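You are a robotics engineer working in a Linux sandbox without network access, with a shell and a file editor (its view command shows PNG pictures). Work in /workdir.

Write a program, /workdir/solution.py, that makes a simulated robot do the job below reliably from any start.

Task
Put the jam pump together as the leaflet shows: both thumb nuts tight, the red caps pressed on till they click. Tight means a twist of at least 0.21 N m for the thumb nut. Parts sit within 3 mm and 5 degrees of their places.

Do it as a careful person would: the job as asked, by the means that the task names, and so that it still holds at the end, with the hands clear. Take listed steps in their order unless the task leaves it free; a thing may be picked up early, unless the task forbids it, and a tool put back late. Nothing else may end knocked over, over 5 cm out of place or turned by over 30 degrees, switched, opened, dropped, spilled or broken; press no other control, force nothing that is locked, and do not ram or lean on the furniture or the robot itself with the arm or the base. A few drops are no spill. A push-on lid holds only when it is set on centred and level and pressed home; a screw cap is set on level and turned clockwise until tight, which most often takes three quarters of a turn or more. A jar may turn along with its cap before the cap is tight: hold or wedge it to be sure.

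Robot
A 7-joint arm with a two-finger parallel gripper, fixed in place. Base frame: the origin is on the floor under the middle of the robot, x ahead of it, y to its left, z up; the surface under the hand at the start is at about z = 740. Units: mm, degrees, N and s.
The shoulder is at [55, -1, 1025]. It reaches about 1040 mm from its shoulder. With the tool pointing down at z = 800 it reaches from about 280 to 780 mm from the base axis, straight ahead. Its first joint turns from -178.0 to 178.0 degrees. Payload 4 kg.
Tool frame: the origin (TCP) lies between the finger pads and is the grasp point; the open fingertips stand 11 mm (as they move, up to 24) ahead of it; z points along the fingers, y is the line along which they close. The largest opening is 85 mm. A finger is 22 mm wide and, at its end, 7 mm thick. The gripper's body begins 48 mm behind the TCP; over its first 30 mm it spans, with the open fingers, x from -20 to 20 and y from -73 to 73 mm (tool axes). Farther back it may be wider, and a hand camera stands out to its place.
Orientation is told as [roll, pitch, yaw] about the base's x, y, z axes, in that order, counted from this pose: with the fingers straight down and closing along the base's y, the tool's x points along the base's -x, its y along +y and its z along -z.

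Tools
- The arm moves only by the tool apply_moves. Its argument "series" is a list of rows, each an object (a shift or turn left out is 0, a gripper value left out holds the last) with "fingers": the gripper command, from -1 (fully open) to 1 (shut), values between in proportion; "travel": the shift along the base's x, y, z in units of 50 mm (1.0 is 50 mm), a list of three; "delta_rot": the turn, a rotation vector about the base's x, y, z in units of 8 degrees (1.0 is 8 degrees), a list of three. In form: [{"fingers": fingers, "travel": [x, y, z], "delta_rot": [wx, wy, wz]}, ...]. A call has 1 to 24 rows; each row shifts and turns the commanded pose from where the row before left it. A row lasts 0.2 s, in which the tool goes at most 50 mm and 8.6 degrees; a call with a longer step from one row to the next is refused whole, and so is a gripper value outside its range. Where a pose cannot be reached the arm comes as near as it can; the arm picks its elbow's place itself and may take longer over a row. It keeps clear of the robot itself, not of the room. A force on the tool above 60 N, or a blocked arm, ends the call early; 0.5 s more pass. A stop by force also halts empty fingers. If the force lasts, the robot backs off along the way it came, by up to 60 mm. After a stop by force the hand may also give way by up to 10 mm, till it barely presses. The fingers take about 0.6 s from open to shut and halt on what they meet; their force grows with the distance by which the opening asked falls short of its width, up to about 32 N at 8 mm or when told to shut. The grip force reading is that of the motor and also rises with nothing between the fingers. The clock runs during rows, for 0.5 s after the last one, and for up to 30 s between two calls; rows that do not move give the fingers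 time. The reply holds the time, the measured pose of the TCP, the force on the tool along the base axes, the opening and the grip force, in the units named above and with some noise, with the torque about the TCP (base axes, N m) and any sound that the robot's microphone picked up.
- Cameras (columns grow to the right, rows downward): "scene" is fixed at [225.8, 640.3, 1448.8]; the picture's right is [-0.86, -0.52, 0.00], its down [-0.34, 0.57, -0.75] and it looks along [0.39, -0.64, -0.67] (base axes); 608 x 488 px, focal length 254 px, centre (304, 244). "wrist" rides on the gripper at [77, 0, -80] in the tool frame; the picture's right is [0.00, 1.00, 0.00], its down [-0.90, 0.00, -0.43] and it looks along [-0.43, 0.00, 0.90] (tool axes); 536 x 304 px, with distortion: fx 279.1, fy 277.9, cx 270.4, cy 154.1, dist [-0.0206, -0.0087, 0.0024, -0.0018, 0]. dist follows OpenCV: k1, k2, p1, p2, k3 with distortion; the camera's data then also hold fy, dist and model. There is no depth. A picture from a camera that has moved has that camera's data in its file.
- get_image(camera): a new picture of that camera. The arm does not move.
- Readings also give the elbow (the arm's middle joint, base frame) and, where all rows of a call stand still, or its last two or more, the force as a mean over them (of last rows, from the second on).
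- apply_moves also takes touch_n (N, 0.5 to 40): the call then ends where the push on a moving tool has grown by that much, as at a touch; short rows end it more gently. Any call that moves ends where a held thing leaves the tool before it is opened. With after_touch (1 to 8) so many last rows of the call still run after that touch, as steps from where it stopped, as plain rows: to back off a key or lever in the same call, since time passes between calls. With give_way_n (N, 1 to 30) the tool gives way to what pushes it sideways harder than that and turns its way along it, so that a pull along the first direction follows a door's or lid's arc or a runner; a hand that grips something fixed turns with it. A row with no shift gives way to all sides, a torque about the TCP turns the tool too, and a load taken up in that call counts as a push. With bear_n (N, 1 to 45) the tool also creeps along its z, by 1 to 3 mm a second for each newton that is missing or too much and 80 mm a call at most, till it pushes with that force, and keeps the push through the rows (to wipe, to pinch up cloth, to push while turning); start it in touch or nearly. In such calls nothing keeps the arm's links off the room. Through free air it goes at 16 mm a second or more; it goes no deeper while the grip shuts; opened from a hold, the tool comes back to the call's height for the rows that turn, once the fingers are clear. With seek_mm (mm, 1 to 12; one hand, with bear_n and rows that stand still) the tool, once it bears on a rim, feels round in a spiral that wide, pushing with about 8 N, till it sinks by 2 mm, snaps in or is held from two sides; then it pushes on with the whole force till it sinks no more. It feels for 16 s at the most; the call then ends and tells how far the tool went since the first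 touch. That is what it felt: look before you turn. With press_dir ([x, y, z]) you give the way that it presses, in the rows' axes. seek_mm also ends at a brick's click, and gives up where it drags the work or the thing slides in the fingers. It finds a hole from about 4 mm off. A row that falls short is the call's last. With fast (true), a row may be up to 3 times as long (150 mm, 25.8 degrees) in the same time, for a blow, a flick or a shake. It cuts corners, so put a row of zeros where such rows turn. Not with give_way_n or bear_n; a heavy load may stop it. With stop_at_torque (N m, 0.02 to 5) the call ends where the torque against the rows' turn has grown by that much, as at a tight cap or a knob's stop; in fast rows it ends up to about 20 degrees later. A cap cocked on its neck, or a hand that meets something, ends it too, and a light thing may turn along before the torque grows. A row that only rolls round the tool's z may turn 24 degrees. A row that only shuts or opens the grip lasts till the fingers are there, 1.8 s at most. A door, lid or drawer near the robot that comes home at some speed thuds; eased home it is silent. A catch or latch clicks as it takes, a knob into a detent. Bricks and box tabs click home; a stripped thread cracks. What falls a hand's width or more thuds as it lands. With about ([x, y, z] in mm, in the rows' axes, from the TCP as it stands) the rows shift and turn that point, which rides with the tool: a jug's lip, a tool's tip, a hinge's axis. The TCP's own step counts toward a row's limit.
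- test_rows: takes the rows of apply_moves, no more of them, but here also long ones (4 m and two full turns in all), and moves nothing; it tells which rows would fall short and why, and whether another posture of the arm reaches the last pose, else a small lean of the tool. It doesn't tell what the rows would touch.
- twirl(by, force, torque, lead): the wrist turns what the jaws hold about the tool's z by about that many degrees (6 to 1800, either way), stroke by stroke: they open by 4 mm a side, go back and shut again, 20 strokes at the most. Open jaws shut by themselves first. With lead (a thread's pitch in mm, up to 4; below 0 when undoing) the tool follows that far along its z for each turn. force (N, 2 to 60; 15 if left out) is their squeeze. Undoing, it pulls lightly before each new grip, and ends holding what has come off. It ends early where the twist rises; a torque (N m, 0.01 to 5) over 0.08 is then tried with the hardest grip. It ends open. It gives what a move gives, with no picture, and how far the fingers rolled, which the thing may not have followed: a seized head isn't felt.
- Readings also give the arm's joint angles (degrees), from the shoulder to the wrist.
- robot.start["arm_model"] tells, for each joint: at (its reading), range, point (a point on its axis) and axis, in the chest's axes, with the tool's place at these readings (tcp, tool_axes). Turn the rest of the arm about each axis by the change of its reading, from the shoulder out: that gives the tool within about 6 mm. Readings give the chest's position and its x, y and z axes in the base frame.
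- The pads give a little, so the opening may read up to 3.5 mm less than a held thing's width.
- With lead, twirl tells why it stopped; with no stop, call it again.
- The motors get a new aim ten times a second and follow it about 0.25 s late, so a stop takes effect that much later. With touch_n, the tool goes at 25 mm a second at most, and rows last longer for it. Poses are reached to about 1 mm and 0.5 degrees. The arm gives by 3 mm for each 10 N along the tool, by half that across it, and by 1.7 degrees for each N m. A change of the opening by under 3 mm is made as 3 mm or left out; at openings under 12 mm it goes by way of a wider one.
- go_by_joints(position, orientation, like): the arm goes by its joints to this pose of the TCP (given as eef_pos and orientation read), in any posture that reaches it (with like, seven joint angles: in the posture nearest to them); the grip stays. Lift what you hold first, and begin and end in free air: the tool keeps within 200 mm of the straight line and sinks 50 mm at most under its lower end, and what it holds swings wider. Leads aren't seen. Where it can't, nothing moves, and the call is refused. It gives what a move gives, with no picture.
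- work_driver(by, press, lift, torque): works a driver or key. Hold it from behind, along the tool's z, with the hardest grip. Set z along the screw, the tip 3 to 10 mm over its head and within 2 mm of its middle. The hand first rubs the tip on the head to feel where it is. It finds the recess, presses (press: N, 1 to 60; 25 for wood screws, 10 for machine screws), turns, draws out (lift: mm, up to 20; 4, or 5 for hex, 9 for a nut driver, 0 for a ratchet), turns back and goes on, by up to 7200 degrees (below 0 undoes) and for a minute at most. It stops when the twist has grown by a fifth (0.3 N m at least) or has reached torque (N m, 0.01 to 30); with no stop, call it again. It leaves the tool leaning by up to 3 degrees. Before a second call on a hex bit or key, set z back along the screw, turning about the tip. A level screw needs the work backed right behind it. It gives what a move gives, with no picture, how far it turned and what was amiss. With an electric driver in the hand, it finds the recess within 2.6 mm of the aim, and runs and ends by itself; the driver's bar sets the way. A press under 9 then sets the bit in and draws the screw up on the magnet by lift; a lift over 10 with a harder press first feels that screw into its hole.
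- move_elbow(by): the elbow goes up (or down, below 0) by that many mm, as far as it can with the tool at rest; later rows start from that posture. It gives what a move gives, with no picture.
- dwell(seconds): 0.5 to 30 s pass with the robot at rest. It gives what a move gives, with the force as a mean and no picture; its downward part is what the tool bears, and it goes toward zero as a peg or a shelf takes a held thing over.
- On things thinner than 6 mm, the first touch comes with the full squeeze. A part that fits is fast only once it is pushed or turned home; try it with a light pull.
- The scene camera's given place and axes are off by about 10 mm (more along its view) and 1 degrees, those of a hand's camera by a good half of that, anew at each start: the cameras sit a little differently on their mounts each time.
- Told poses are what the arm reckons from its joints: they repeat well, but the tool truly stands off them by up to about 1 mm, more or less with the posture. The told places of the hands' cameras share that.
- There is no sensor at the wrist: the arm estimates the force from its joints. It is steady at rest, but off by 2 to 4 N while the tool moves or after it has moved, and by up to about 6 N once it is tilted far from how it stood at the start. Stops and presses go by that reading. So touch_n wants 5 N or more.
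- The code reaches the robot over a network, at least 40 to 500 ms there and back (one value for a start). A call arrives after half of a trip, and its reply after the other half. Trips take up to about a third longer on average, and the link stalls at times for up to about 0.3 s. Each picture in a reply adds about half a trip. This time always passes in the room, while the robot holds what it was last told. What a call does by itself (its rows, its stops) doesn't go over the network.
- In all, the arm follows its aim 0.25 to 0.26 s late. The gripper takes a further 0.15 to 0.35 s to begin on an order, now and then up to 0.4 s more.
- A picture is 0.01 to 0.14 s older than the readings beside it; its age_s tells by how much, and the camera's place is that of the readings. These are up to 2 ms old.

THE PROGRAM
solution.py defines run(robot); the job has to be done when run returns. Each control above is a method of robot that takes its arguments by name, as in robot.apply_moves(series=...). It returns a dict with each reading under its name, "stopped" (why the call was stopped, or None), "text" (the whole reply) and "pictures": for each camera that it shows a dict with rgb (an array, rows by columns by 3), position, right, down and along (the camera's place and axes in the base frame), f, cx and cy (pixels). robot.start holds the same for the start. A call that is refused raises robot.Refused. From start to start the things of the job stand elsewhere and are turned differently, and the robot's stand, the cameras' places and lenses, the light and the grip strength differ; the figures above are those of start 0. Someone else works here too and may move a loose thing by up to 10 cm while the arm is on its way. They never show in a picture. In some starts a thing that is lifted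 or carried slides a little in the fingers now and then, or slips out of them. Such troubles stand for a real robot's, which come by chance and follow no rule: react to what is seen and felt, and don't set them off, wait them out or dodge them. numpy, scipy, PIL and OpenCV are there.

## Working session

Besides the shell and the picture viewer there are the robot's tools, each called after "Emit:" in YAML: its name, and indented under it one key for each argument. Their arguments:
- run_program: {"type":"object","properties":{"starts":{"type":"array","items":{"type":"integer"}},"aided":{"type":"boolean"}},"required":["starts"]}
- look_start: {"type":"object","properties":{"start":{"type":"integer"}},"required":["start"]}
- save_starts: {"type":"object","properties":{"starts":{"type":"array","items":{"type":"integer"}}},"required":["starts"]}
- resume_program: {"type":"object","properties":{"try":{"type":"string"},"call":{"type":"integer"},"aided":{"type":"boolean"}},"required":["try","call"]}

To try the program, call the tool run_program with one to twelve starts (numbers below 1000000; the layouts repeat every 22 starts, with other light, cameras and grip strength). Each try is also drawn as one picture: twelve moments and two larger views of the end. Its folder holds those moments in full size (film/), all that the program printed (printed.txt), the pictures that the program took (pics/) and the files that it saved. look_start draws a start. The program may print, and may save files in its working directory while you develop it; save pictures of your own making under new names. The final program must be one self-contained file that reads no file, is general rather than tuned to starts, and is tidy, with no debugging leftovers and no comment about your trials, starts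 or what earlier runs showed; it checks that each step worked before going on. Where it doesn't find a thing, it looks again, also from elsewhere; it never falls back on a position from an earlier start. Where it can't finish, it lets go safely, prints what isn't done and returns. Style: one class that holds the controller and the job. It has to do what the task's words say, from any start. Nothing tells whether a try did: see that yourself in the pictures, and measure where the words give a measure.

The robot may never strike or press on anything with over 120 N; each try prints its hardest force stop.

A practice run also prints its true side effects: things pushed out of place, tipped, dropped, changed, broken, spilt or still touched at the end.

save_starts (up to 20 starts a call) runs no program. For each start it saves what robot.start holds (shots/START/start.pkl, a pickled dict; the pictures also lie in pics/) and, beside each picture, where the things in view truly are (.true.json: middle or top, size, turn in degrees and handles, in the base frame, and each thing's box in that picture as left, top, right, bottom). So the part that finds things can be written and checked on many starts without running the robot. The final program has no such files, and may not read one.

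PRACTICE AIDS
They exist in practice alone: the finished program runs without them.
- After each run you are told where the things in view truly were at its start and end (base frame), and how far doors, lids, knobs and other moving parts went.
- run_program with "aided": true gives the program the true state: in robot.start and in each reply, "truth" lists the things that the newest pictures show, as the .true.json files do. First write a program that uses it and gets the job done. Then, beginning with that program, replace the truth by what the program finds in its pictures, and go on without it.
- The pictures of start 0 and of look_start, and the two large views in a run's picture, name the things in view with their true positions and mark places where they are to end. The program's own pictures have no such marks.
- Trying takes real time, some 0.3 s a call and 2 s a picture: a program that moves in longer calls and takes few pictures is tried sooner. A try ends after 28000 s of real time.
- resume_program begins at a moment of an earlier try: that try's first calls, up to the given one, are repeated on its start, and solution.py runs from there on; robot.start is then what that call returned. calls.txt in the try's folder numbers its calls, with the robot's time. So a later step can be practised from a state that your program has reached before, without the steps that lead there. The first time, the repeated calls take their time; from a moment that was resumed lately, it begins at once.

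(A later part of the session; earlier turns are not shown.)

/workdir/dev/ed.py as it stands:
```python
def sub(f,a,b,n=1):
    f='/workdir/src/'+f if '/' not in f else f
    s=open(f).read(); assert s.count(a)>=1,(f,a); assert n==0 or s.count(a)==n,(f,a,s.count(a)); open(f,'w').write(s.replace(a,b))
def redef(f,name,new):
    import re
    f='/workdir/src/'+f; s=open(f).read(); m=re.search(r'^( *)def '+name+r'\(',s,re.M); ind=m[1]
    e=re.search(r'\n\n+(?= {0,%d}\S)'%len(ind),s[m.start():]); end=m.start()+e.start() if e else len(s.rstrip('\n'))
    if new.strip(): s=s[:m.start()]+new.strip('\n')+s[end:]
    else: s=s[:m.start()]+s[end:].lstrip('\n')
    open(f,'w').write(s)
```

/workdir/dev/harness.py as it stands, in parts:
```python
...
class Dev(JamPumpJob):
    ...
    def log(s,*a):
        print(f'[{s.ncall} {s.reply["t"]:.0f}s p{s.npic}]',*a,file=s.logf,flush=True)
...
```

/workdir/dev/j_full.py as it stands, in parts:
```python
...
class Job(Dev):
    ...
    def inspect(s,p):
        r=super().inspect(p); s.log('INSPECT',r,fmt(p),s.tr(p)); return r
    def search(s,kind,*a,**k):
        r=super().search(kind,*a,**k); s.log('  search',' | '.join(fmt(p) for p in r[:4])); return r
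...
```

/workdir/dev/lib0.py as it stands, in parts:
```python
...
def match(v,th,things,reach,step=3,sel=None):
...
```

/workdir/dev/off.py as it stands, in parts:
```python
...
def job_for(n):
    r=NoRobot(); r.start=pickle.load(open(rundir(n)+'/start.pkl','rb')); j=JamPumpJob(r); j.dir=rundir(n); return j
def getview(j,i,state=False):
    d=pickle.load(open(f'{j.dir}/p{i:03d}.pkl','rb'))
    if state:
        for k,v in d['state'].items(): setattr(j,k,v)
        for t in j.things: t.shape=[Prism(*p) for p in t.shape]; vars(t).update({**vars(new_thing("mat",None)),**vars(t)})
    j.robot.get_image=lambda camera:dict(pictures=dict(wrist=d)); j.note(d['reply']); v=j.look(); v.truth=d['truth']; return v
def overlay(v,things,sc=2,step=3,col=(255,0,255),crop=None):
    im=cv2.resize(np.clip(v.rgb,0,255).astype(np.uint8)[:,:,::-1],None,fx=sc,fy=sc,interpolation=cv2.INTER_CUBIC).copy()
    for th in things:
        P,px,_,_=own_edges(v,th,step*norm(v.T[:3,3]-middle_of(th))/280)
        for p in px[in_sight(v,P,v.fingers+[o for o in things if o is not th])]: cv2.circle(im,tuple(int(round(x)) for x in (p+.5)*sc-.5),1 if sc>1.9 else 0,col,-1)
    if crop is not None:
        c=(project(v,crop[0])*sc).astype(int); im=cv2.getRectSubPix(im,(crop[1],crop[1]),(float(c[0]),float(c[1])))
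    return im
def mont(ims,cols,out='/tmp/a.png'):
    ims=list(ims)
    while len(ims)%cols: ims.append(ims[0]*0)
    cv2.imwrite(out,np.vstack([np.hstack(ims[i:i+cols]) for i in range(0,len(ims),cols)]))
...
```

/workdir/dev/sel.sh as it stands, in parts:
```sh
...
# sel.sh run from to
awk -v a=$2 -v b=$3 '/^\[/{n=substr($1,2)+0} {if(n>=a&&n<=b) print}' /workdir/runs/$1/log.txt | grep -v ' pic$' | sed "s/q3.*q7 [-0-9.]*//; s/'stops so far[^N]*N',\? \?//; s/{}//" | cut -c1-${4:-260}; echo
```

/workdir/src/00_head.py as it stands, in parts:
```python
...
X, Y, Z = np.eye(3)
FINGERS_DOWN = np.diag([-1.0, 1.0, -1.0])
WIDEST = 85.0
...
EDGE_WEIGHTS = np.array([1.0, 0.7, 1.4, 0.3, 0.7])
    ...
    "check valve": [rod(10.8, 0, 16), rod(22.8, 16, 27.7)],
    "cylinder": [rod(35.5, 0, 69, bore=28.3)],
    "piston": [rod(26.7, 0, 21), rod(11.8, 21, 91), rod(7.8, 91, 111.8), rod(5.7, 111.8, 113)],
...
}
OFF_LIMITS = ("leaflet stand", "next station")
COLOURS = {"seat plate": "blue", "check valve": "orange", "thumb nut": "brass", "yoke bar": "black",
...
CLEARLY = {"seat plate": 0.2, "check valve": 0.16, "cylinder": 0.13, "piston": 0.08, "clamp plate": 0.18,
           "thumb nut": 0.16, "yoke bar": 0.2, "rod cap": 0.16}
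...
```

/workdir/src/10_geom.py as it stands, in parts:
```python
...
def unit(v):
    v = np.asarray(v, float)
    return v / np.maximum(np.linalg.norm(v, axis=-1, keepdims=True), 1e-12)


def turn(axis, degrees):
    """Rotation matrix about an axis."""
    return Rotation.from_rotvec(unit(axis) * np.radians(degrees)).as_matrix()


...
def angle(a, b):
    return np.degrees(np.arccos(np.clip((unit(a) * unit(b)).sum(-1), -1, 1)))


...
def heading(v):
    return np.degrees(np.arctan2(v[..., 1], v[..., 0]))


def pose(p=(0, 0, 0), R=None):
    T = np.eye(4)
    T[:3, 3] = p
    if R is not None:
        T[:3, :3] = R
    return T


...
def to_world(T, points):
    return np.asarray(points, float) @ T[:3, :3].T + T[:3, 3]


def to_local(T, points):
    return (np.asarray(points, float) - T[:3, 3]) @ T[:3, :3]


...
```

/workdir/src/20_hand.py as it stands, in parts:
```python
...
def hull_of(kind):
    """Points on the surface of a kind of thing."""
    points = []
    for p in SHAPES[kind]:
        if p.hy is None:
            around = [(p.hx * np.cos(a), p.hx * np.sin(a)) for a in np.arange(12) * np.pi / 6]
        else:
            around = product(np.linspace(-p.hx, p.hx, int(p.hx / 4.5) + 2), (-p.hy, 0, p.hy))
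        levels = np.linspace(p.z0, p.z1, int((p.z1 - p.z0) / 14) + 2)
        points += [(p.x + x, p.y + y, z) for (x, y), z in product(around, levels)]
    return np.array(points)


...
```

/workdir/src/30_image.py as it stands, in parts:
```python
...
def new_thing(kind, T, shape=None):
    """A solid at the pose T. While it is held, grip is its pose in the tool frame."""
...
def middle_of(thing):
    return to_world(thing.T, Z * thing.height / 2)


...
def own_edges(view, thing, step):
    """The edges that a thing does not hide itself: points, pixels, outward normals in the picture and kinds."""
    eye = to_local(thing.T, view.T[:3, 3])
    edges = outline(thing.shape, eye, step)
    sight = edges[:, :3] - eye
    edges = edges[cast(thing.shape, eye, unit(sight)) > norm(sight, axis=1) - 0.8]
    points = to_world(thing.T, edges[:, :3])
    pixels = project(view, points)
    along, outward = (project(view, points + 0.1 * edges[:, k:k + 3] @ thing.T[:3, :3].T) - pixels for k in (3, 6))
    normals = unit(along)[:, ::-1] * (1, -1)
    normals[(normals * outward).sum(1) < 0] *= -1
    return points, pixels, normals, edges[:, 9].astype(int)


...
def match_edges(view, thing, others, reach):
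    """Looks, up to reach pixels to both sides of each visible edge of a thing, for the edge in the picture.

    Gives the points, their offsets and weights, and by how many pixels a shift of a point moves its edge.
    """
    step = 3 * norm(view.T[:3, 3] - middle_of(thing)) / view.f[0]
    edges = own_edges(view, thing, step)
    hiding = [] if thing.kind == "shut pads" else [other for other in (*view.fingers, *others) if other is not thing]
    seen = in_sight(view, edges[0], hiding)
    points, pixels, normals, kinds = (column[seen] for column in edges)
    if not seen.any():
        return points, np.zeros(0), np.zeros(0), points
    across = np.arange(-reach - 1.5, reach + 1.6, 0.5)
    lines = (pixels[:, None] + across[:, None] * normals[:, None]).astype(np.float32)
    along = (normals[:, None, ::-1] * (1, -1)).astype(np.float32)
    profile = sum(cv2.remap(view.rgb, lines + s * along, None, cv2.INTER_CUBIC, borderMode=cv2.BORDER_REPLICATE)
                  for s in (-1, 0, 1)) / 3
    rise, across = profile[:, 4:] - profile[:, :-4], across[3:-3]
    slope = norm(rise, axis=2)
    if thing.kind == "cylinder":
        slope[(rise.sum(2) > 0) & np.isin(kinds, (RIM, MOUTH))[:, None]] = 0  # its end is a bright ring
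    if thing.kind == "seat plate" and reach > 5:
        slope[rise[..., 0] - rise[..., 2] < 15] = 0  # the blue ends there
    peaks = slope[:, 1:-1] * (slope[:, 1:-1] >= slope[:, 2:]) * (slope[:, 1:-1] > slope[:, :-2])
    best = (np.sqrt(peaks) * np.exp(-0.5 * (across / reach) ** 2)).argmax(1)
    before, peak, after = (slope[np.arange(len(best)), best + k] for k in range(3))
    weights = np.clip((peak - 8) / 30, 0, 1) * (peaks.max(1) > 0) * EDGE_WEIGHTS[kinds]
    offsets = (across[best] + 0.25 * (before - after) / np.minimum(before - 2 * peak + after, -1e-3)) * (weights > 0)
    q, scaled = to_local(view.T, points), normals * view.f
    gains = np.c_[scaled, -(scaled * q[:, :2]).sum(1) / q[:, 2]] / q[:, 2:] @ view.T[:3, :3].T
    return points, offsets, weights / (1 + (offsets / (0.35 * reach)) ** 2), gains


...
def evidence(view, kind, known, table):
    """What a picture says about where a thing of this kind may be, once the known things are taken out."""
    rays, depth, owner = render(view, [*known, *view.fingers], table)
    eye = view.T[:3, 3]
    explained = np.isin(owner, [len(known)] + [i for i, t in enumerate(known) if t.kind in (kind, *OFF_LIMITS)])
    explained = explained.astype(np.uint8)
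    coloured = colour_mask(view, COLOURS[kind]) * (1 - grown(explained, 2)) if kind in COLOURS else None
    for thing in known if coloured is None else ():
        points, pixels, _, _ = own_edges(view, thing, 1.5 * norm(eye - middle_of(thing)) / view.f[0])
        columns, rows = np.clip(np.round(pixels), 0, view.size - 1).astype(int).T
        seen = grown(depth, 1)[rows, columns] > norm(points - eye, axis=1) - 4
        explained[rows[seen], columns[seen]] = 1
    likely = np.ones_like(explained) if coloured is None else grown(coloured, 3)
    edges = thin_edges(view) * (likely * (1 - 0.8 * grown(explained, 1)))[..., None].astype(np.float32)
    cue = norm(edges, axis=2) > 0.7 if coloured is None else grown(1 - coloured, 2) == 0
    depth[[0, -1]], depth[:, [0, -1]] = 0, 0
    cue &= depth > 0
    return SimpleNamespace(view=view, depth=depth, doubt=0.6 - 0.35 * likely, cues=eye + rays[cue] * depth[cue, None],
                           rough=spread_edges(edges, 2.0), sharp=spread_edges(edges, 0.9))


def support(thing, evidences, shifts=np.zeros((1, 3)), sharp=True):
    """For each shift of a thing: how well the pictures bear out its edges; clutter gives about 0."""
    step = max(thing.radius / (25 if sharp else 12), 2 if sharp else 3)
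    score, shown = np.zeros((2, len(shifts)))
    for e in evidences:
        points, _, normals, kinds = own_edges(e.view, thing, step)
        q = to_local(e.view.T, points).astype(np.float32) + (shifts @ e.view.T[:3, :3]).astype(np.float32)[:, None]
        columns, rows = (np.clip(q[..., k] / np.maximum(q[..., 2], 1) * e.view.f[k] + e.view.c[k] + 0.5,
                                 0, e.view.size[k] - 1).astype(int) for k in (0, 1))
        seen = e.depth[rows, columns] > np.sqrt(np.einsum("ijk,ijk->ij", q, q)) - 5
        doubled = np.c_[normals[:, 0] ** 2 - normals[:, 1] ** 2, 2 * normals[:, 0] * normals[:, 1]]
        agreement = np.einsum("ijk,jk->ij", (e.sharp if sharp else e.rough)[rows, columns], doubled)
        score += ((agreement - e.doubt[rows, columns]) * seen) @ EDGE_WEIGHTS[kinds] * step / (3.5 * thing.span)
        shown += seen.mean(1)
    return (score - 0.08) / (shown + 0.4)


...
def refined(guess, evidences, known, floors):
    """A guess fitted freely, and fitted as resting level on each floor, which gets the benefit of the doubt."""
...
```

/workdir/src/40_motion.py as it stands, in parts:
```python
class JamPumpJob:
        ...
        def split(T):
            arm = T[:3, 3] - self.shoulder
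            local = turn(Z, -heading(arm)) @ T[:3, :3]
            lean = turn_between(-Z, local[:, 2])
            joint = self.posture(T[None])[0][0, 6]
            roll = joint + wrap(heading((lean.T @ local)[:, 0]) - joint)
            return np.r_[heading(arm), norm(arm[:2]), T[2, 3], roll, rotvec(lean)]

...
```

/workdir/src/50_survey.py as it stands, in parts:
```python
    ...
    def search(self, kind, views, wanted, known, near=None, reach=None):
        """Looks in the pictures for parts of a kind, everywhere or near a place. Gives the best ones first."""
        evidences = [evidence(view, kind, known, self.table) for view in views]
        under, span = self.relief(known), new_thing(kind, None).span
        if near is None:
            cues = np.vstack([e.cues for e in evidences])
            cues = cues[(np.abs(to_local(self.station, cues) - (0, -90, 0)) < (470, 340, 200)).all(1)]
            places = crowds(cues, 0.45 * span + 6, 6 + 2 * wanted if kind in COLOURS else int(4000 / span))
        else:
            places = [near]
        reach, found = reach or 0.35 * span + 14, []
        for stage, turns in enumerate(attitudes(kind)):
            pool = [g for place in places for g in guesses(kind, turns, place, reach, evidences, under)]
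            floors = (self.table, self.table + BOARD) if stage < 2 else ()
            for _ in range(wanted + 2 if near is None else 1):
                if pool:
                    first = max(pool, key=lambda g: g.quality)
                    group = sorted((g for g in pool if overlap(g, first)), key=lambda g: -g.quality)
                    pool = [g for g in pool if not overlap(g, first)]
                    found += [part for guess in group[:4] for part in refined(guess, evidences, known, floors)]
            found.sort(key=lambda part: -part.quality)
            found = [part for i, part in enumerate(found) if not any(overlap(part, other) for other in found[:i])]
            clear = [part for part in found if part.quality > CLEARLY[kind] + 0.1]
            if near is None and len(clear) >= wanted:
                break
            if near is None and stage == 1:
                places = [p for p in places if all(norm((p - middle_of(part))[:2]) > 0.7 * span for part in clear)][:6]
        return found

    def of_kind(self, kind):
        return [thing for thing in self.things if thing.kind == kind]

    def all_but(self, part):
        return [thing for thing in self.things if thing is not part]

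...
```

View /tmp/a.png

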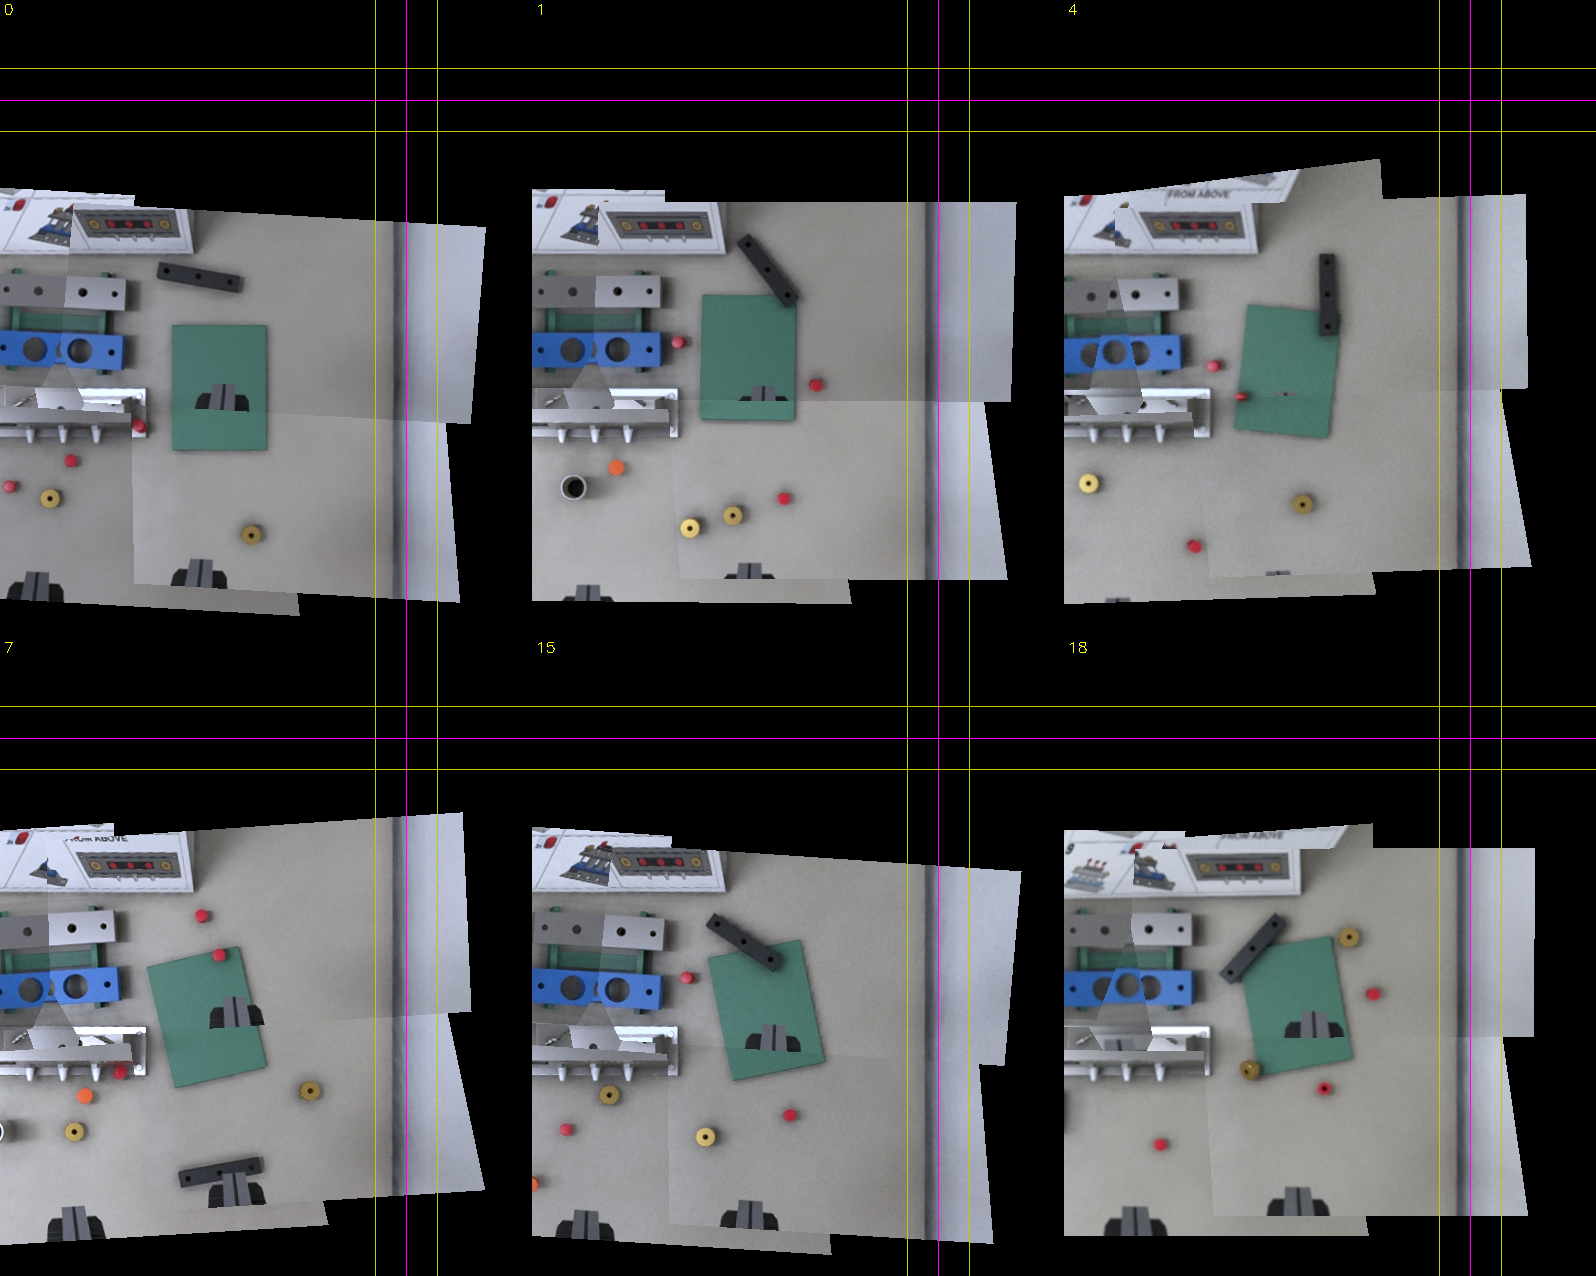

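```bash
cd /workdir; grep -E '^\[(683|689|7[234][0-9]) .*(search|INSPECT|PLAN)' runs/016_start18/log.txt | cut -c1-330; cat > /tmp/k.py <<'EOF'
exec(open('/workdir/dev/off.py').read())
j=job_for('016_start18'); V=[getview(j,145,True),getview(j,144),getview(j,146)]
c=np.array([399,-349,749.]); part=min(j.of_kind('rod cap'),key=lambda p:norm(middle_of(p)-c)); O=j.all_but(part)
print(middle_of(part),part.T[:3,2])
E=[evidence(v,'rod cap',O,j.table) for v in V[:2]]
F=list(refined(part,E,O,(j.table,)))+j.search('rod cap',V[:2],1,O,c,22)[:1]
for w in range(0,360,20):
    t=new_thing('rod cap',pose(R=turn(Z,w)@turn(Y,90))); t.T[:3,3]=c-middle_of(t); print(w,[round(float(p.quality),2) for p in refined(t,E,O,(j.table,))],end='; ')
for p in F: print(middle_of(p),p.T[:3,2],p.quality,p.level)
mont([overlay(v,T,6,2,crop=(c,330)) for v in V for T in ([],[F[0]],[F[1]],[F[-1]])],4)
EOF
python3 /tmp/k.py;  for r in 016_start2 016_start18 016_start21; do awk '/ATTEMPT/{p=($0~/piston/)} p&&/touch_n.: 8/' runs/$r/log.txt | sed 's/  */ /g; s/ T \[[^]]*\]//; s/apply//; s/q3.*q7 [-0-9.]*//' | awk 'NR%1==0' | grep 'gap 1[12]' | cut -c1-150; done
```

```text
[683 1200s p146]   search rod cap [ 398.99 -348.43  748.33] ax17.0 h149.7 q0.21f
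[683 1200s p146] INSPECT True rod cap [ 398.99 -348.43  748.33] ax17.0 h149.7 q0.21f  ERR [-0.01  0.57 -0.67] tilt 88 yaw 130.0
[683 1200s p146] PLAN rod cap 0s cost 2.2 grip [ 1.43  0.   29.3 ] pitch -10 drop 2 span 18 q [-45.  41.  -0. 106.   3.  26.  -4.]
[689 1212s p149]   search rod cap [ 399.05 -347.17  749.35] ax78.7 h-42.4 q0.24f
[689 1212s p149] INSPECT True rod cap [ 398.84 -348.39  748.32] ax16.0 h149.4 q0.24f  ERR [-0.16  0.61 -0.68] tilt 88 yaw 130.0
[689 1212s p149] PLAN rod cap 0s cost 3.6 grip [ 5.82  0.   26.93] pitch -20 drop 2 span 18 q [-46.  46.  -0.  94.  -1.  44. -15.]
[744 1296s p162]   search rod cap [ 399.33 -353.81  749.01] ax90.0 h-156.3 q0.21L
[744 1296s p162] INSPECT True rod cap [ 399.33 -353.81  749.01] ax90.0 h-156.3 q0.21L  ERR [0.33 0.19 0.01] tilt 88 yaw -59.0
[744 1296s p162] PLAN rod cap 0s cost 10.1 grip [14.25  0.   19.18] pitch -90 drop 2 span 18 q [-47.  44.  -0.  98.   0.  38.  71.]
[ 395.76 -349.82  748.04] [-0.72 -0.69 -0.01]
0 [-0.29, -0.25]; 20 [-0.14, -0.09]; 40 [0.14, 0.09]; 60 [0.03, 0.07]; 80 [-0.27, -0.21]; 100 [-0.25, -0.19]; 120 [-0.11, -0.09]; 140 [-0.06, -0.04]; 160 [-0.22, -0.16]; 180 [-0.33, -0.26]; 200 [-0.09, -0.05]; 220 [0.14, 0.17]; 240 [0.08, 0.13]; 260 [-0.29, -0.25]; 280 [-0.26, -0.2]; 300 [-0.17, -0.12]; 320 [-0.06, -0.08]; 340 [-0.25, -0.19]; [ 396.59 -350.32  748.94] [-0.74 -0.67 -0.01] -0.26310311056367214 False
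[ 396.61 -350.69  748.04] [-0.74 -0.68 -0.01] -0.1801705001702757 True
[ 396.62 -350.3   749.04] [-0.74 -0.67 -0.01] -0.20011933884969962 True
[ 398.78 -347.37  749.27] [ 0.71 -0.68  0.19] 0.32223209658560703 False
[215 422s p68] .  7 {'touch_n': 8.0} [576.1, 48.8, 883.9] [0.2, 0.4, 149.5] F [-0.9 -0.4 0.1] gap 12.0 33.0  
[238 464s p75] .  7 {'touch_n': 8.0} [574.2, -1.0, 895.2] [0.2, 0.7, 135.1] F [-1.4 1.9 -0.3] gap 12.0 33.0  
[260 507s p82] .  7 {'touch_n': 8.0} [575.1, -49.9, 884.0] [0.3, 0.8, 119.9] F [-1.3 -0.9 1.1] gap 12.0 32.8  
[300 518s p81] .  7 {'touch_n': 8.0} [526.9, 49.4, 897.5] [0.1, -0.4, 149.7] F [-1.1 0.2 -1.2] gap 12.0 21.7  
[324 556s p88] .  7 {'touch_n': 8.0} [524.6, -0.1, 884.7] [0.3, -1.2, 120.0] F [-1.1 1. 1. ] gap 12.0 22.1  
[348 596s p95] .  7 {'touch_n': 8.0} [523.5, -49.7, 897.1] [-0.1, 0.3, 120.1] F [-0.3 2.2 -0.9] gap 12.0 21.6  
[236 489s p72] .  7 {'touch_n': 8.0} [576.0, 50.4, 895.8] [0.0, -0.7, -120.1] F [-1.6 -3.4 3.1] gap 12.1 23.0  
[259 532s p79] .  7 {'touch_n': 8.0} [575.3, 0.3, 894.9] [-0.1, -1.0, -105.4] F [-0.8 -1.5 4.2] gap 12.1 23.3  
[283 579s p86] .  7 {'touch_n': 8.0} [576.4, -49.0, 886.4] [-0.1, 0.3, -119.7] F [ 1.6 -2. -1.2] gap 12.1 23.0  
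```

View /tmp/a.png

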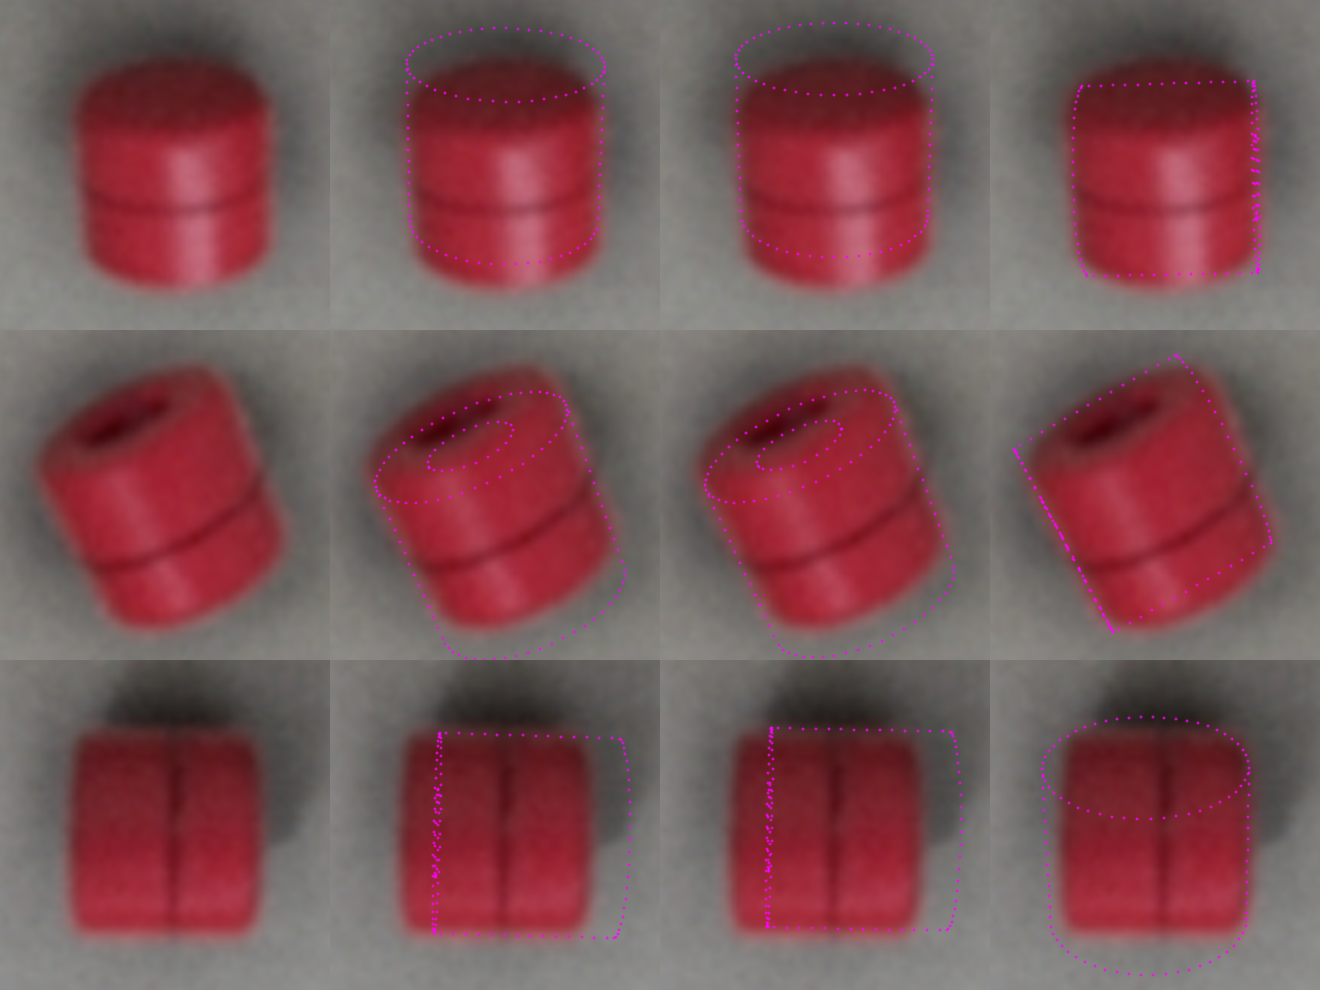

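```bash
cd /workdir; cat > dev/insp.py <<'EOF'
# regression of inspect() on recorded close looks: insp.py kindprefix part/of [patch]
exec(open('/workdir/dev/off.py').read())
if len(sys.argv)>3: exec(sys.argv[3])
def cases(pref):
    for d in sorted(glob.glob('/workdir/runs/01[3-9]*')+glob.glob('/workdir/runs/0[2-9]*')):
        if d.endswith('014_start2'): continue
        for l in open(d+'/log.txt'):
            m=re.match(r'\[\d+ \d+s p(\d+)\] INSPECT (\w+) ('+pref+r').*?\[(.*?)\].*ERR \[(.*?)\] tilt (\d+)',l)
            if m and norm(np.array(m[5].split(),float))<14: yield d.split('/')[-1],int(m[1]),[k for k in CLEARLY if k.startswith(m[3])][0],np.array(m[4].split(),float)-np.array(m[5].split(),float),int(m[6])
a,b=map(int,sys.argv[2].split('/')); C=list(cases(sys.argv[1])); odd=[c for c in C if c[4]>8]; C=odd+[c for c in C if c[4]<=8][::3]
for run,i,kind,c,tilt in C[a::b]:
    j=job_for(run); V=[getview(j,i-1,True),getview(j,i-2)]
    part=min(j.of_kind(kind),key=lambda p:norm(middle_of(p)-c)); O=j.all_but(part); t=time.time()
    F=j.search(kind,V,1,O,c+(3,-2,0),22)
    print(run[1:3]+run[9:],i,kind[:5],tilt,'->',*[f'{angle(p.T[:3,2],Z):.0f}/{heading(p.T[:3,2]):.0f} e{(middle_of(p)-c).round(1)} q{p.quality:.2f}{"fL"[p.level]}' for p in F[:1]],f'{time.time()-t:.0f}s',flush=True)
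EOF
cat dev/par.sh; p(){ python3 dev/insp.py "$1" 0/2 "$2" > /tmp/o0 & python3 dev/insp.py "$1" 1/2 "$2" > /tmp/o1; wait; cat /tmp/o0 /tmp/o1 | sed 's/  */ /g' | sort -k3,3 -k4,4nr | paste - - | column -t -s $'\t'; }; p 'rod|thumb|check|cyl|pist' pass
```

```text
#!/bin/bash
export OMP_NUM_THREADS=1 OPENBLAS_NUM_THREADS=1
timeout 570 python3 -u $1 "$2" > /tmp/o1 2>&1 & timeout 570 python3 -u $1 "$3" > /tmp/o2 2>&1; wait; cat /tmp/o1 /tmp/o2bash: column: command not found
```

```bash
cd /workdir; cat > dev/pi.sh <<'EOF'
#!/bin/bash
export OMP_NUM_THREADS=1 OPENBLAS_NUM_THREADS=1
cd /workdir; python3 dev/insp.py "$1" 0/2 "${2:-pass}" > /tmp/o0 2>&1 & python3 dev/insp.py "$1" 1/2 "${2:-pass}" > /tmp/o1 2>&1; wait; cat /tmp/o0 /tmp/o1 | sed 's/  */ /g; s/\[ /[/' | sort -k3,3 -k4,4nr -k1,2 | paste - -
EOF
chmod +x dev/pi.sh; cat /tmp/o0 /tmp/o1 | sed 's/  */ /g; s/\[ /[/' | sort -k3,3 -k4,4nr -k1,2| paste - -
```

```text
133 18 check 91 -> 90/-157 e[-0.2 -0.2 0.3] q0.38L 1s	1621 11 check 91 -> 90/1 e[0.6 0.5 0.5] q0.34L 1s
1621 20 check 91 -> 91/1 e[0.7 0.4 -0.6] q0.31f 1s	1621 25 check 91 -> 90/-45 e[-0.1 0.3 0.5] q0.36L 1s
130 22 check 0 -> 0/0 e[0.4 0.7 -0.3] q0.41L 1s	133 25 check 0 -> 0/0 e[0.8 -0. -0.3] q0.44L 1s
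135 32 check 0 -> 0/0 e[-1. -0.4 -0.9] q0.41L 1s	137 37 check 0 -> 0/0 e[0.9 0.6 -0.5] q0.42L 1s
140 25 check 0 -> 0/0 e[0.5 0.6 -0.3] q0.43L 1s	1410 18 check 0 -> 0/10 e[1. -0.4 -1.3] q0.39f 1s
1418 31 check 0 -> 0/0 e[0. 0.3 -0.6] q0.35L 1s	1618 34 check 0 -> 0/0 e[-0.2 -0.1 -0.4] q0.40L 1s
162 32 check 0 -> 0/0 e[-0.1 -0.4 -0.8] q0.42L 1s	1621 34 check 0 -> 0/0 e[0.1 0.1 -0.1] q0.41L 1s
164 55 check 0 -> 0/0 e[0.3 0.3 -0.6] q0.36L 1s	133 39 cylin 90 -> 90/143 e[0.8 0. -0.4] q0.31L 1s
1410 46 cylin 90 -> 90/27 e[0.3 0.2 -0.4] q0.27L 1s	1418 11 cylin 90 -> 90/72 e[-0.6 0.1 -0.7] q0.06L 1s
1418 13 cylin 90 -> 87/-3 e[1. -1.3 -0.8] q0.09f 1s	1418 45 cylin 90 -> 87/-3 e[1.1 -1.3 -1.5] q0.10f 1s
1418 66 cylin 90 -> 90/78 e[-1.2 1.7 -0.7] q0.13L 1s	1418 69 cylin 90 -> 90/77 e[-1.1 0.8 -0.7] q0.11L 1s
1518 13 cylin 90 -> 90/73 e[-0.4 0.3 0.6] q0.20f 1s	1518 15 cylin 90 -> 90/-4 e[0.6 -0. 0.3] q0.25L 1s
1618 11 cylin 90 -> 90/73 e[-0.4 0.3 0.8] q0.24f 1s	1618 13 cylin 90 -> 90/-3 e[0.7 0.1 0.5] q0.18L 1s
1618 55 cylin 90 -> 90/-3 e[0.9 0.2 0.5] q0.17L 1s	1618 62 cylin 90 -> 90/71 e[-1.1 -0.3 -0.5] q0.14L 1s
140 39 cylin 50 -> 48/52 e[-1.3 0.4 1. ] q0.18f 1s	164 109 cylin 50 -> 54/-90 e[-1.2 3. 2.5] q0.04f 1s
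164 76 cylin 50 -> 54/-89 e[-1.2 2.5 1.8] q0.13f 1s	164 13 cylin 35 -> 32/-95 e[0.1 -0.8 -1.3] q0.16f 1s
130 43 cylin 0 -> 1/1 e[0.6 0.5 -2. ] q0.53f 1s	133 53 cylin 0 -> 0/0 e[0.2 -0.3 -0.6] q0.52L 1s
135 53 cylin 0 -> 0/0 e[-0.7 -0.6 -1.2] q0.61L 1s	137 58 cylin 0 -> 0/0 e[-0.8 0.9 -0.8] q0.60L 1s
140 53 cylin 0 -> 0/0 e[0. 0.3 -0.6] q0.56L 1s	1410 39 cylin 0 -> 0/65 e[0.8 -0.3 -1.7] q0.49f 1s
1618 71 cylin 0 -> 0/0 e[-0.7 -0.3 -0.7] q0.52L 1s	162 58 cylin 0 -> 0/0 e[-0.1 -0.3 -1.1] q0.53L 1s
1621 55 cylin 0 -> 0/0 e[-0.4 0. -0.4] q0.55L 1s	164 116 cylin 0 -> 1/123 e[-0.5 0.5 -1.7] q0.43f 1s
133 74 pisto 0 -> 0/0 e[0.4 -0.3 0.4] q0.20L 2s	135 74 pisto 0 -> 0/0 e[-0.4 0.2 -0.2] q0.23L 2s
137 75 pisto 0 -> 0/0 e[0.4 0.7 0.2] q0.23L 2s	140 74 pisto 0 -> 0/0 e[0.5 -0.1 0.4] q0.20L 2s
1410 67 pisto 0 -> 0/0 e[1.1 0.3 0.4] q0.20L 2s	1410 84 pisto 0 -> 0/0 e[0.8 0.4 0.4] q0.24L 2s
1618 92 pisto 0 -> 0/0 e[-0.1 0.6 0.3] q0.21L 2s	162 79 pisto 0 -> 0/0 e[0.4 -0.4 -0.1] q0.22L 2s
1621 76 pisto 0 -> 0/0 e[0.4 0.4 0.6] q0.11L 2s	137 11 rod c 0 -> 0/0 e[0.6 -0.4 -0.1] q0.39L 1s
140 109 rod c 0 -> 0/0 e[0.1 0.5 0.1] q0.44L 1s	1410 124 rod c 0 -> 0/-139 e[1.2 -0.3 -0.9] q0.38f 1s
1410 135 rod c 0 -> 0/0 e[1. -0.2 0.1] q0.41L 1s	1410 146 rod c 0 -> 1/-3 e[1.3 -0.6 -1.3] q0.39f 1s
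1410 152 rod c 0 -> 1/43 e[1.4 -0.2 -1.5] q0.48f 1s	1410 158 rod c 0 -> 1/45 e[1.2 -0.9 -2.3] q0.48f 1s
1618 141 rod c 180 -> 180/-0 e[0.3 -0. 0. ] q0.58L 1s	1618 146 rod c 88 -> 17/128 e[-0.2 0.6 -0.7] q0.21f 1s
1618 149 rod c 88 -> 79/-45 e[-0.3 1.5 0.4] q0.22f 1s	1618 155 rod c 0 -> 0/0 e[-0.6 0.1 0. ] q0.39L 1s
1618 162 rod c 88 -> 90/-157 e[0.6 0.1 0. ] q0.17L 1s	162 121 rod c 0 -> 0/0 e[-0.3 -0.5 -0.4] q0.52L 1s
1621 150 rod c 0 -> 0/0 e[1. -0.6 0.3] q0.43L 1s	1510 18 thumb 180 -> 180/-0 e[0.5 -0.2 -0.1] q0.52L 1s
1418 106 thumb 52 -> 58/127 e[0.3 -0.3 0.2] q0.34f 1s	1518 11 thumb 52 -> 52/126 e[0.2 -0. -0.2] q0.36f 1s
1518 17 thumb 52 -> 52/126 e[0.4 -0.2 -0.2] q0.33f 1s	1618 106 thumb 52 -> 51/133 e[1. 0.3 -1. ] q0.37f 1s
137 156 thumb 47 -> 46/-128 e[-0.5 1.3 -0.2] q0.31f 1s	133 114 thumb 0 -> 0/0 e[0.3 -0.3 -0.1] q0.49L 1s
133 160 thumb 0 -> 0/0 e[-0.1 -0.3 -0.1] q0.45L 1s	133 202 thumb 0 -> 0/0 e[-0.3 0.1 -0.1] q0.48L 1s
135 102 thumb 0 -> 0/0 e[-0.8 -0. -0.7] q0.45L 1s	135 144 thumb 0 -> 0/0 e[-0. 0.3 -0.7] q0.48L 1s
137 117 thumb 0 -> 0/0 e[-0.5 0.4 -0.3] q0.31L 1s	137 169 thumb 0 -> 0/0 e[-0.3 -0.1 -0.3] q0.42L 1s
137 211 thumb 0 -> 0/0 e[-0.3 0.3 -0.3] q0.42L 1s	1418 112 thumb 0 -> 0/0 e[-0. 0.5 -1.4] q0.47L 1s
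1510 11 thumb 0 -> 0/0 e[0.4 0.2 -0.1] q0.46L 1s	
```

```bash
cd /workdir; cat > /tmp/k2.py <<'EOF'
sys.argv=sys.argv if 0 else None
EOF
cat > /tmp/k2.py <<'EOF'
import sys
src=open('/workdir/dev/insp.py').read().split('a,b=map')[0].replace('if len(sys.argv)>3','if 0'); exec(src)
ims=[]
for run,i,kind,c,tilt in cases('cyl|pist'):
    if (run[1:3]+run[9:],i) in [('164',76),('164',109),('1618',62),('1618',55),('140',39),('1621',76)]:
        j=job_for(run); V=[getview(j,i-1,True),getview(j,i-2)]
        part=min(j.of_kind(kind),key=lambda p:norm(middle_of(p)-c)); O=j.all_but(part)
        F=j.search(kind,V,1,O,c,22)[:1]
        ims+=[overlay(v,F,2.6 if kind=='cylinder' else 2,7,crop=(c,320)) for v in V]
mont(ims,4)
EOF
python3 /tmp/k2.py
```

```text
(no output)
```

View /tmp/a.png

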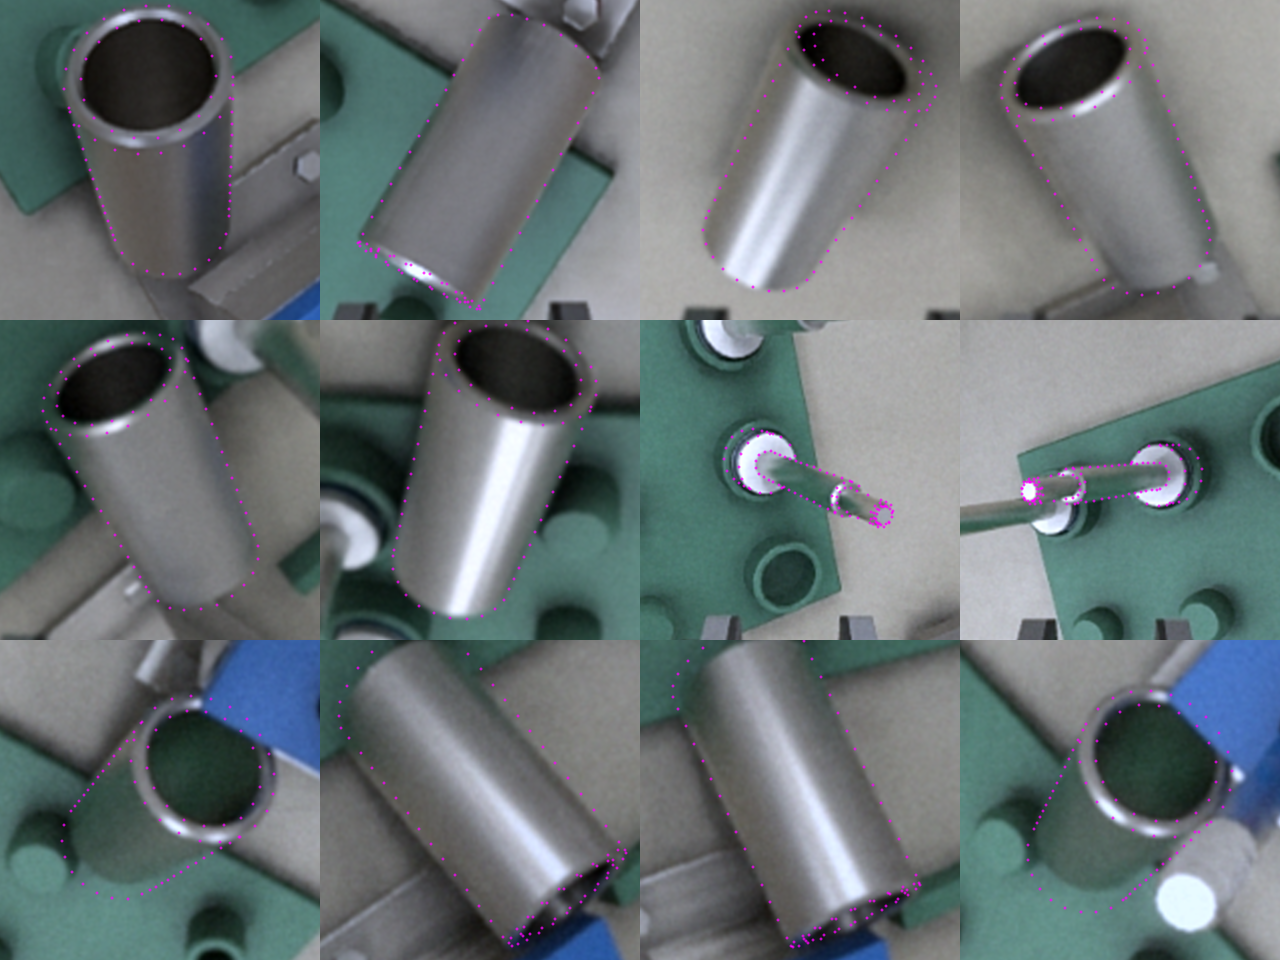

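```bash
cd /workdir; cp -r src /tmp/src_016; cat > /tmp/e2.py <<'EOF'
exec(open('/workdir/dev/ed.py').read())
f='30_image.py'
sub(f,'''points, pixels, outward normals in the picture and kinds."""''','''points, pixels, outward normals, kinds and weights."""''')
sub(f,'''    return points, pixels, normals, edges[:, 9].astype(int)
''','''    kinds, lengths = edges[:, 9].astype(int), norm(along, axis=1) * to_local(view.T, points)[:, 2] / (0.1 * view.f[0])
    return points, pixels, normals, kinds, EDGE_WEIGHTS[kinds] * np.clip(1.1 * lengths, 0, 1.2)
''')
sub(f,'points, pixels, normals, kinds = (column[seen]','points, pixels, normals, kinds, weights = (column[seen]')
sub(f,'weights = np.clip((peak - 8) / 30, 0, 1) * (peaks.max(1) > 0) * EDGE_WEIGHTS[kinds]','weights *= np.clip((peak - 8) / 30, 0, 1) * (peaks.max(1) > 0)')
sub(f,'points, pixels, _, _ = own_edges','points, pixels, *_ = own_edges')
sub(f,'points, _, normals, kinds = own_edges(e.view','points, _, normals, _, weights = own_edges(e.view')
sub(f,'''@ EDGE_WEIGHTS[kinds] * step / (3.5 * thing.span)
''','''@ weights * step / (3.5 * thing.span)
        score += 0.22 * dark_mouth(thing, e, shifts)
''')
sub(f,'''def support(thing''','''def pixels_of(e, points, shifts):
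    """For shifted points: their rows and columns in the picture of some evidence, and whether they show there."""
    view = e.view
    q = to_local(view.T, points).astype(np.float32) + (shifts @ view.T[:3, :3]).astype(np.float32)[:, None]
    at = tuple(np.clip(q[..., k] / np.maximum(q[..., 2], 1) * view.f[k] + view.c[k] + 0.5, 0, view.size[k] - 1)
               .astype(int) for k in (1, 0))
    return at, e.depth[at] > np.sqrt(np.einsum("ijk,ijk->ij", q, q)) - 5


def dark_mouth(thing, e, shifts):
    """For each shift of a thing: how clearly its bore, if the camera looks into it, is darker than its end."""
    radius, ends = BORES.get(thing.kind, (0, ()))
    for z in ends:
        facing = unit(to_local(thing.T, e.view.T[:3, 3]) - Z * z)[2] * (1 if z else -1)
        if facing > 0.15:
            (bore, _), (end, seen) = (pixels_of(e, to_world(thing.T, RING * r + Z * z), shifts)
                                      for r in (0.85 * radius - 1.5, radius + 2))
            contrast = np.log((e.view.rgb[end].sum(2) + 30) / (e.view.rgb[bore].sum(2) + 30))
            return ((np.clip(contrast / 0.4, -1, 1) - 0.5) * seen).mean(1) * min(2.5 * facing, 1)
    return 0


def support(thing''')
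sub(f,'''        q = to_local(e.view.T, points).astype(np.float32) + (shifts @ e.view.T[:3, :3]).astype(np.float32)[:, None]
        columns, rows = (np.clip(q[..., k] / np.maximum(q[..., 2], 1) * e.view.f[k] + e.view.c[k] + 0.5,
                                 0, e.view.size[k] - 1).astype(int) for k in (0, 1))
        seen = e.depth[rows, columns] > np.sqrt(np.einsum("ijk,ijk->ij", q, q)) - 5
''','''        at, seen = pixels_of(e, points, shifts)
''')
sub(f,'(e.sharp if sharp else e.rough)[rows, columns], doubled','(e.sharp if sharp else e.rough)[at], doubled')
sub(f,'e.doubt[rows, columns]','e.doubt[at]')
sub('00_head.py','FINGERS_DOWN = ','RING = np.array([(np.cos(a), np.sin(a), 0) for a in np.arange(12) * np.pi / 6])\nFINGERS_DOWN = ')
sub('00_head.py','OFF_LIMITS = ','# Bores that show dark: their radius and the heights at which they are open.\nBORES = {"cylinder": (14.2, (0, 69)), "rod cap": (4.1, (0,))}\nOFF_LIMITS = ')
sub('20_hand.py','[(p.hx * np.cos(a), p.hx * np.sin(a)) for a in np.arange(12) * np.pi / 6]','p.hx * RING[:, :2]')
sub('50_survey.py','''found += [part for guess in group[:4] for part in refined(guess, evidences, known, floors)]''','''for guess in group[:4 if near is None else 8]:
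                        found += refined(guess, evidences, known, floors)''')
EOF
python3 /tmp/e2.py; dev/pi.sh 'rod|cyl|pis' | sed 's/ [0-9]s//g'
```

```text
133 39 cylin 90 -> 90/144 e[0.8 -0. -0.4] q0.31L	1410 46 cylin 90 -> 90/26 e[0.3 0.2 -0.4] q0.31L
1418 11 cylin 90 -> 90/72 e[-0.4 0.1 -0.7] q0.15L	1418 13 cylin 90 -> 87/-3 e[1. -1.3 -0.8] q0.11f
1418 45 cylin 90 -> 90/-2 e[0.6 -1.6 0.3] q0.12L	1418 66 cylin 90 -> 90/78 e[-1.2 1.7 -0.7] q0.17L
1418 69 cylin 90 -> 90/79 e[-1.1 1.7 -0.7] q0.13L	1518 13 cylin 90 -> 90/73 e[-0.4 0.3 0.6] q0.29f
1518 15 cylin 90 -> 90/-4 e[0.7 -0. 0.3] q0.31L	1618 11 cylin 90 -> 90/73 e[-0.4 0.4 0.8] q0.30f
1618 13 cylin 90 -> 90/-3 e[0.7 0. 0.5] q0.27L	1618 55 cylin 90 -> 90/-3 e[0.9 0.2 0.5] q0.25L
1618 62 cylin 90 -> 91/72 e[-0.6 0.1 0.7] q0.20f	140 39 cylin 50 -> 50/48 e[-1.1 0.5 0.7] q0.33f
164 109 cylin 50 -> 54/-89 e[-1.6 2.9 2.3] q0.13f	164 76 cylin 50 -> 54/-89 e[-1.2 2.6 1.8] q0.20f
164 13 cylin 35 -> 32/-101 e[1.9 -0.9 -0.7] q0.21f	130 43 cylin 0 -> 1/2 e[0.6 0.4 -2. ] q0.54f
133 46 cylin 0 -> 0/0 e[0.1 0.6 -0.6] q0.56L	135 46 cylin 0 -> 0/0 e[-0.5 0.1 -1.2] q0.60L
137 44 cylin 0 -> 0/0 e[0.2 0.3 -0.8] q0.58L	1410 39 cylin 0 -> 0/118 e[0.9 -0.3 -1.7] q0.54f
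1418 52 cylin 0 -> 0/0 e[-0.8 0.4 -0.9] q0.53L	162 58 cylin 0 -> 0/0 e[-0.1 -0.2 -1.1] q0.54L
1621 62 cylin 0 -> 0/0 e[0.1 0.6 -0.4] q0.46L	133 67 pisto 0 -> 0/0 e[0. -0.3 0.4] q0.16L
135 67 pisto 0 -> 0/0 e[-0.4 0.2 -0.2] q0.16L	137 65 pisto 0 -> 0/0 e[-0. 1. 0.2] q0.15L
137 82 pisto 0 -> 0/0 e[0.2 0.4 0.2] q0.17L	140 60 pisto 0 -> 0/0 e[0.2 0.4 0.4] q0.16L
1410 67 pisto 0 -> 0/0 e[1.1 0.4 0.4] q0.18L	1410 84 pisto 0 -> 0/0 e[0.7 0.4 0.4] q0.20L
1618 85 pisto 0 -> 0/0 e[-0.1 0.7 0.3] q0.07L	162 79 pisto 0 -> 0/0 e[0.4 -0.3 -0.1] q0.18L
1621 83 pisto 0 -> 0/0 e[-0.2 0.7 0.6] q0.20L	164 130 pisto 0 -> 96/72 e[12.6 17.2 -32.5] q-0.08L
140 109 rod c 0 -> 1/-110 e[0.1 0.3 -1.1] q0.39f	1410 133 rod c 0 -> 0/0 e[0.8 -0. 0.1] q0.38L
1410 144 rod c 0 -> 0/0 e[0.5 -0.2 0.1] q0.45L	1410 150 rod c 0 -> 2/-48 e[1.3 -0.3 -1. ] q0.34f
1410 156 rod c 0 -> 0/0 e[1.1 -0.1 0.1] q0.41L	1618 141 rod c 180 -> 180/-0 e[0.3 -0. 0. ] q0.62L
1618 146 rod c 88 -> 79/-45 e[-0.3 1.6 0.4] q0.27f	1618 149 rod c 88 -> 79/-45 e[-0.4 1.6 0.7] q0.33f
1618 155 rod c 0 -> 0/0 e[-0.6 0.1 0. ] q0.35L	1618 162 rod c 88 -> 90/-150 e[0.6 0.2 0. ] q0.22L
162 135 rod c 0 -> 0/0 e[0.8 -1.2 -0.4] q0.31L	1621 164 rod c 0 -> 0/0 e[0. -0.6 0.3] q0.46L
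```

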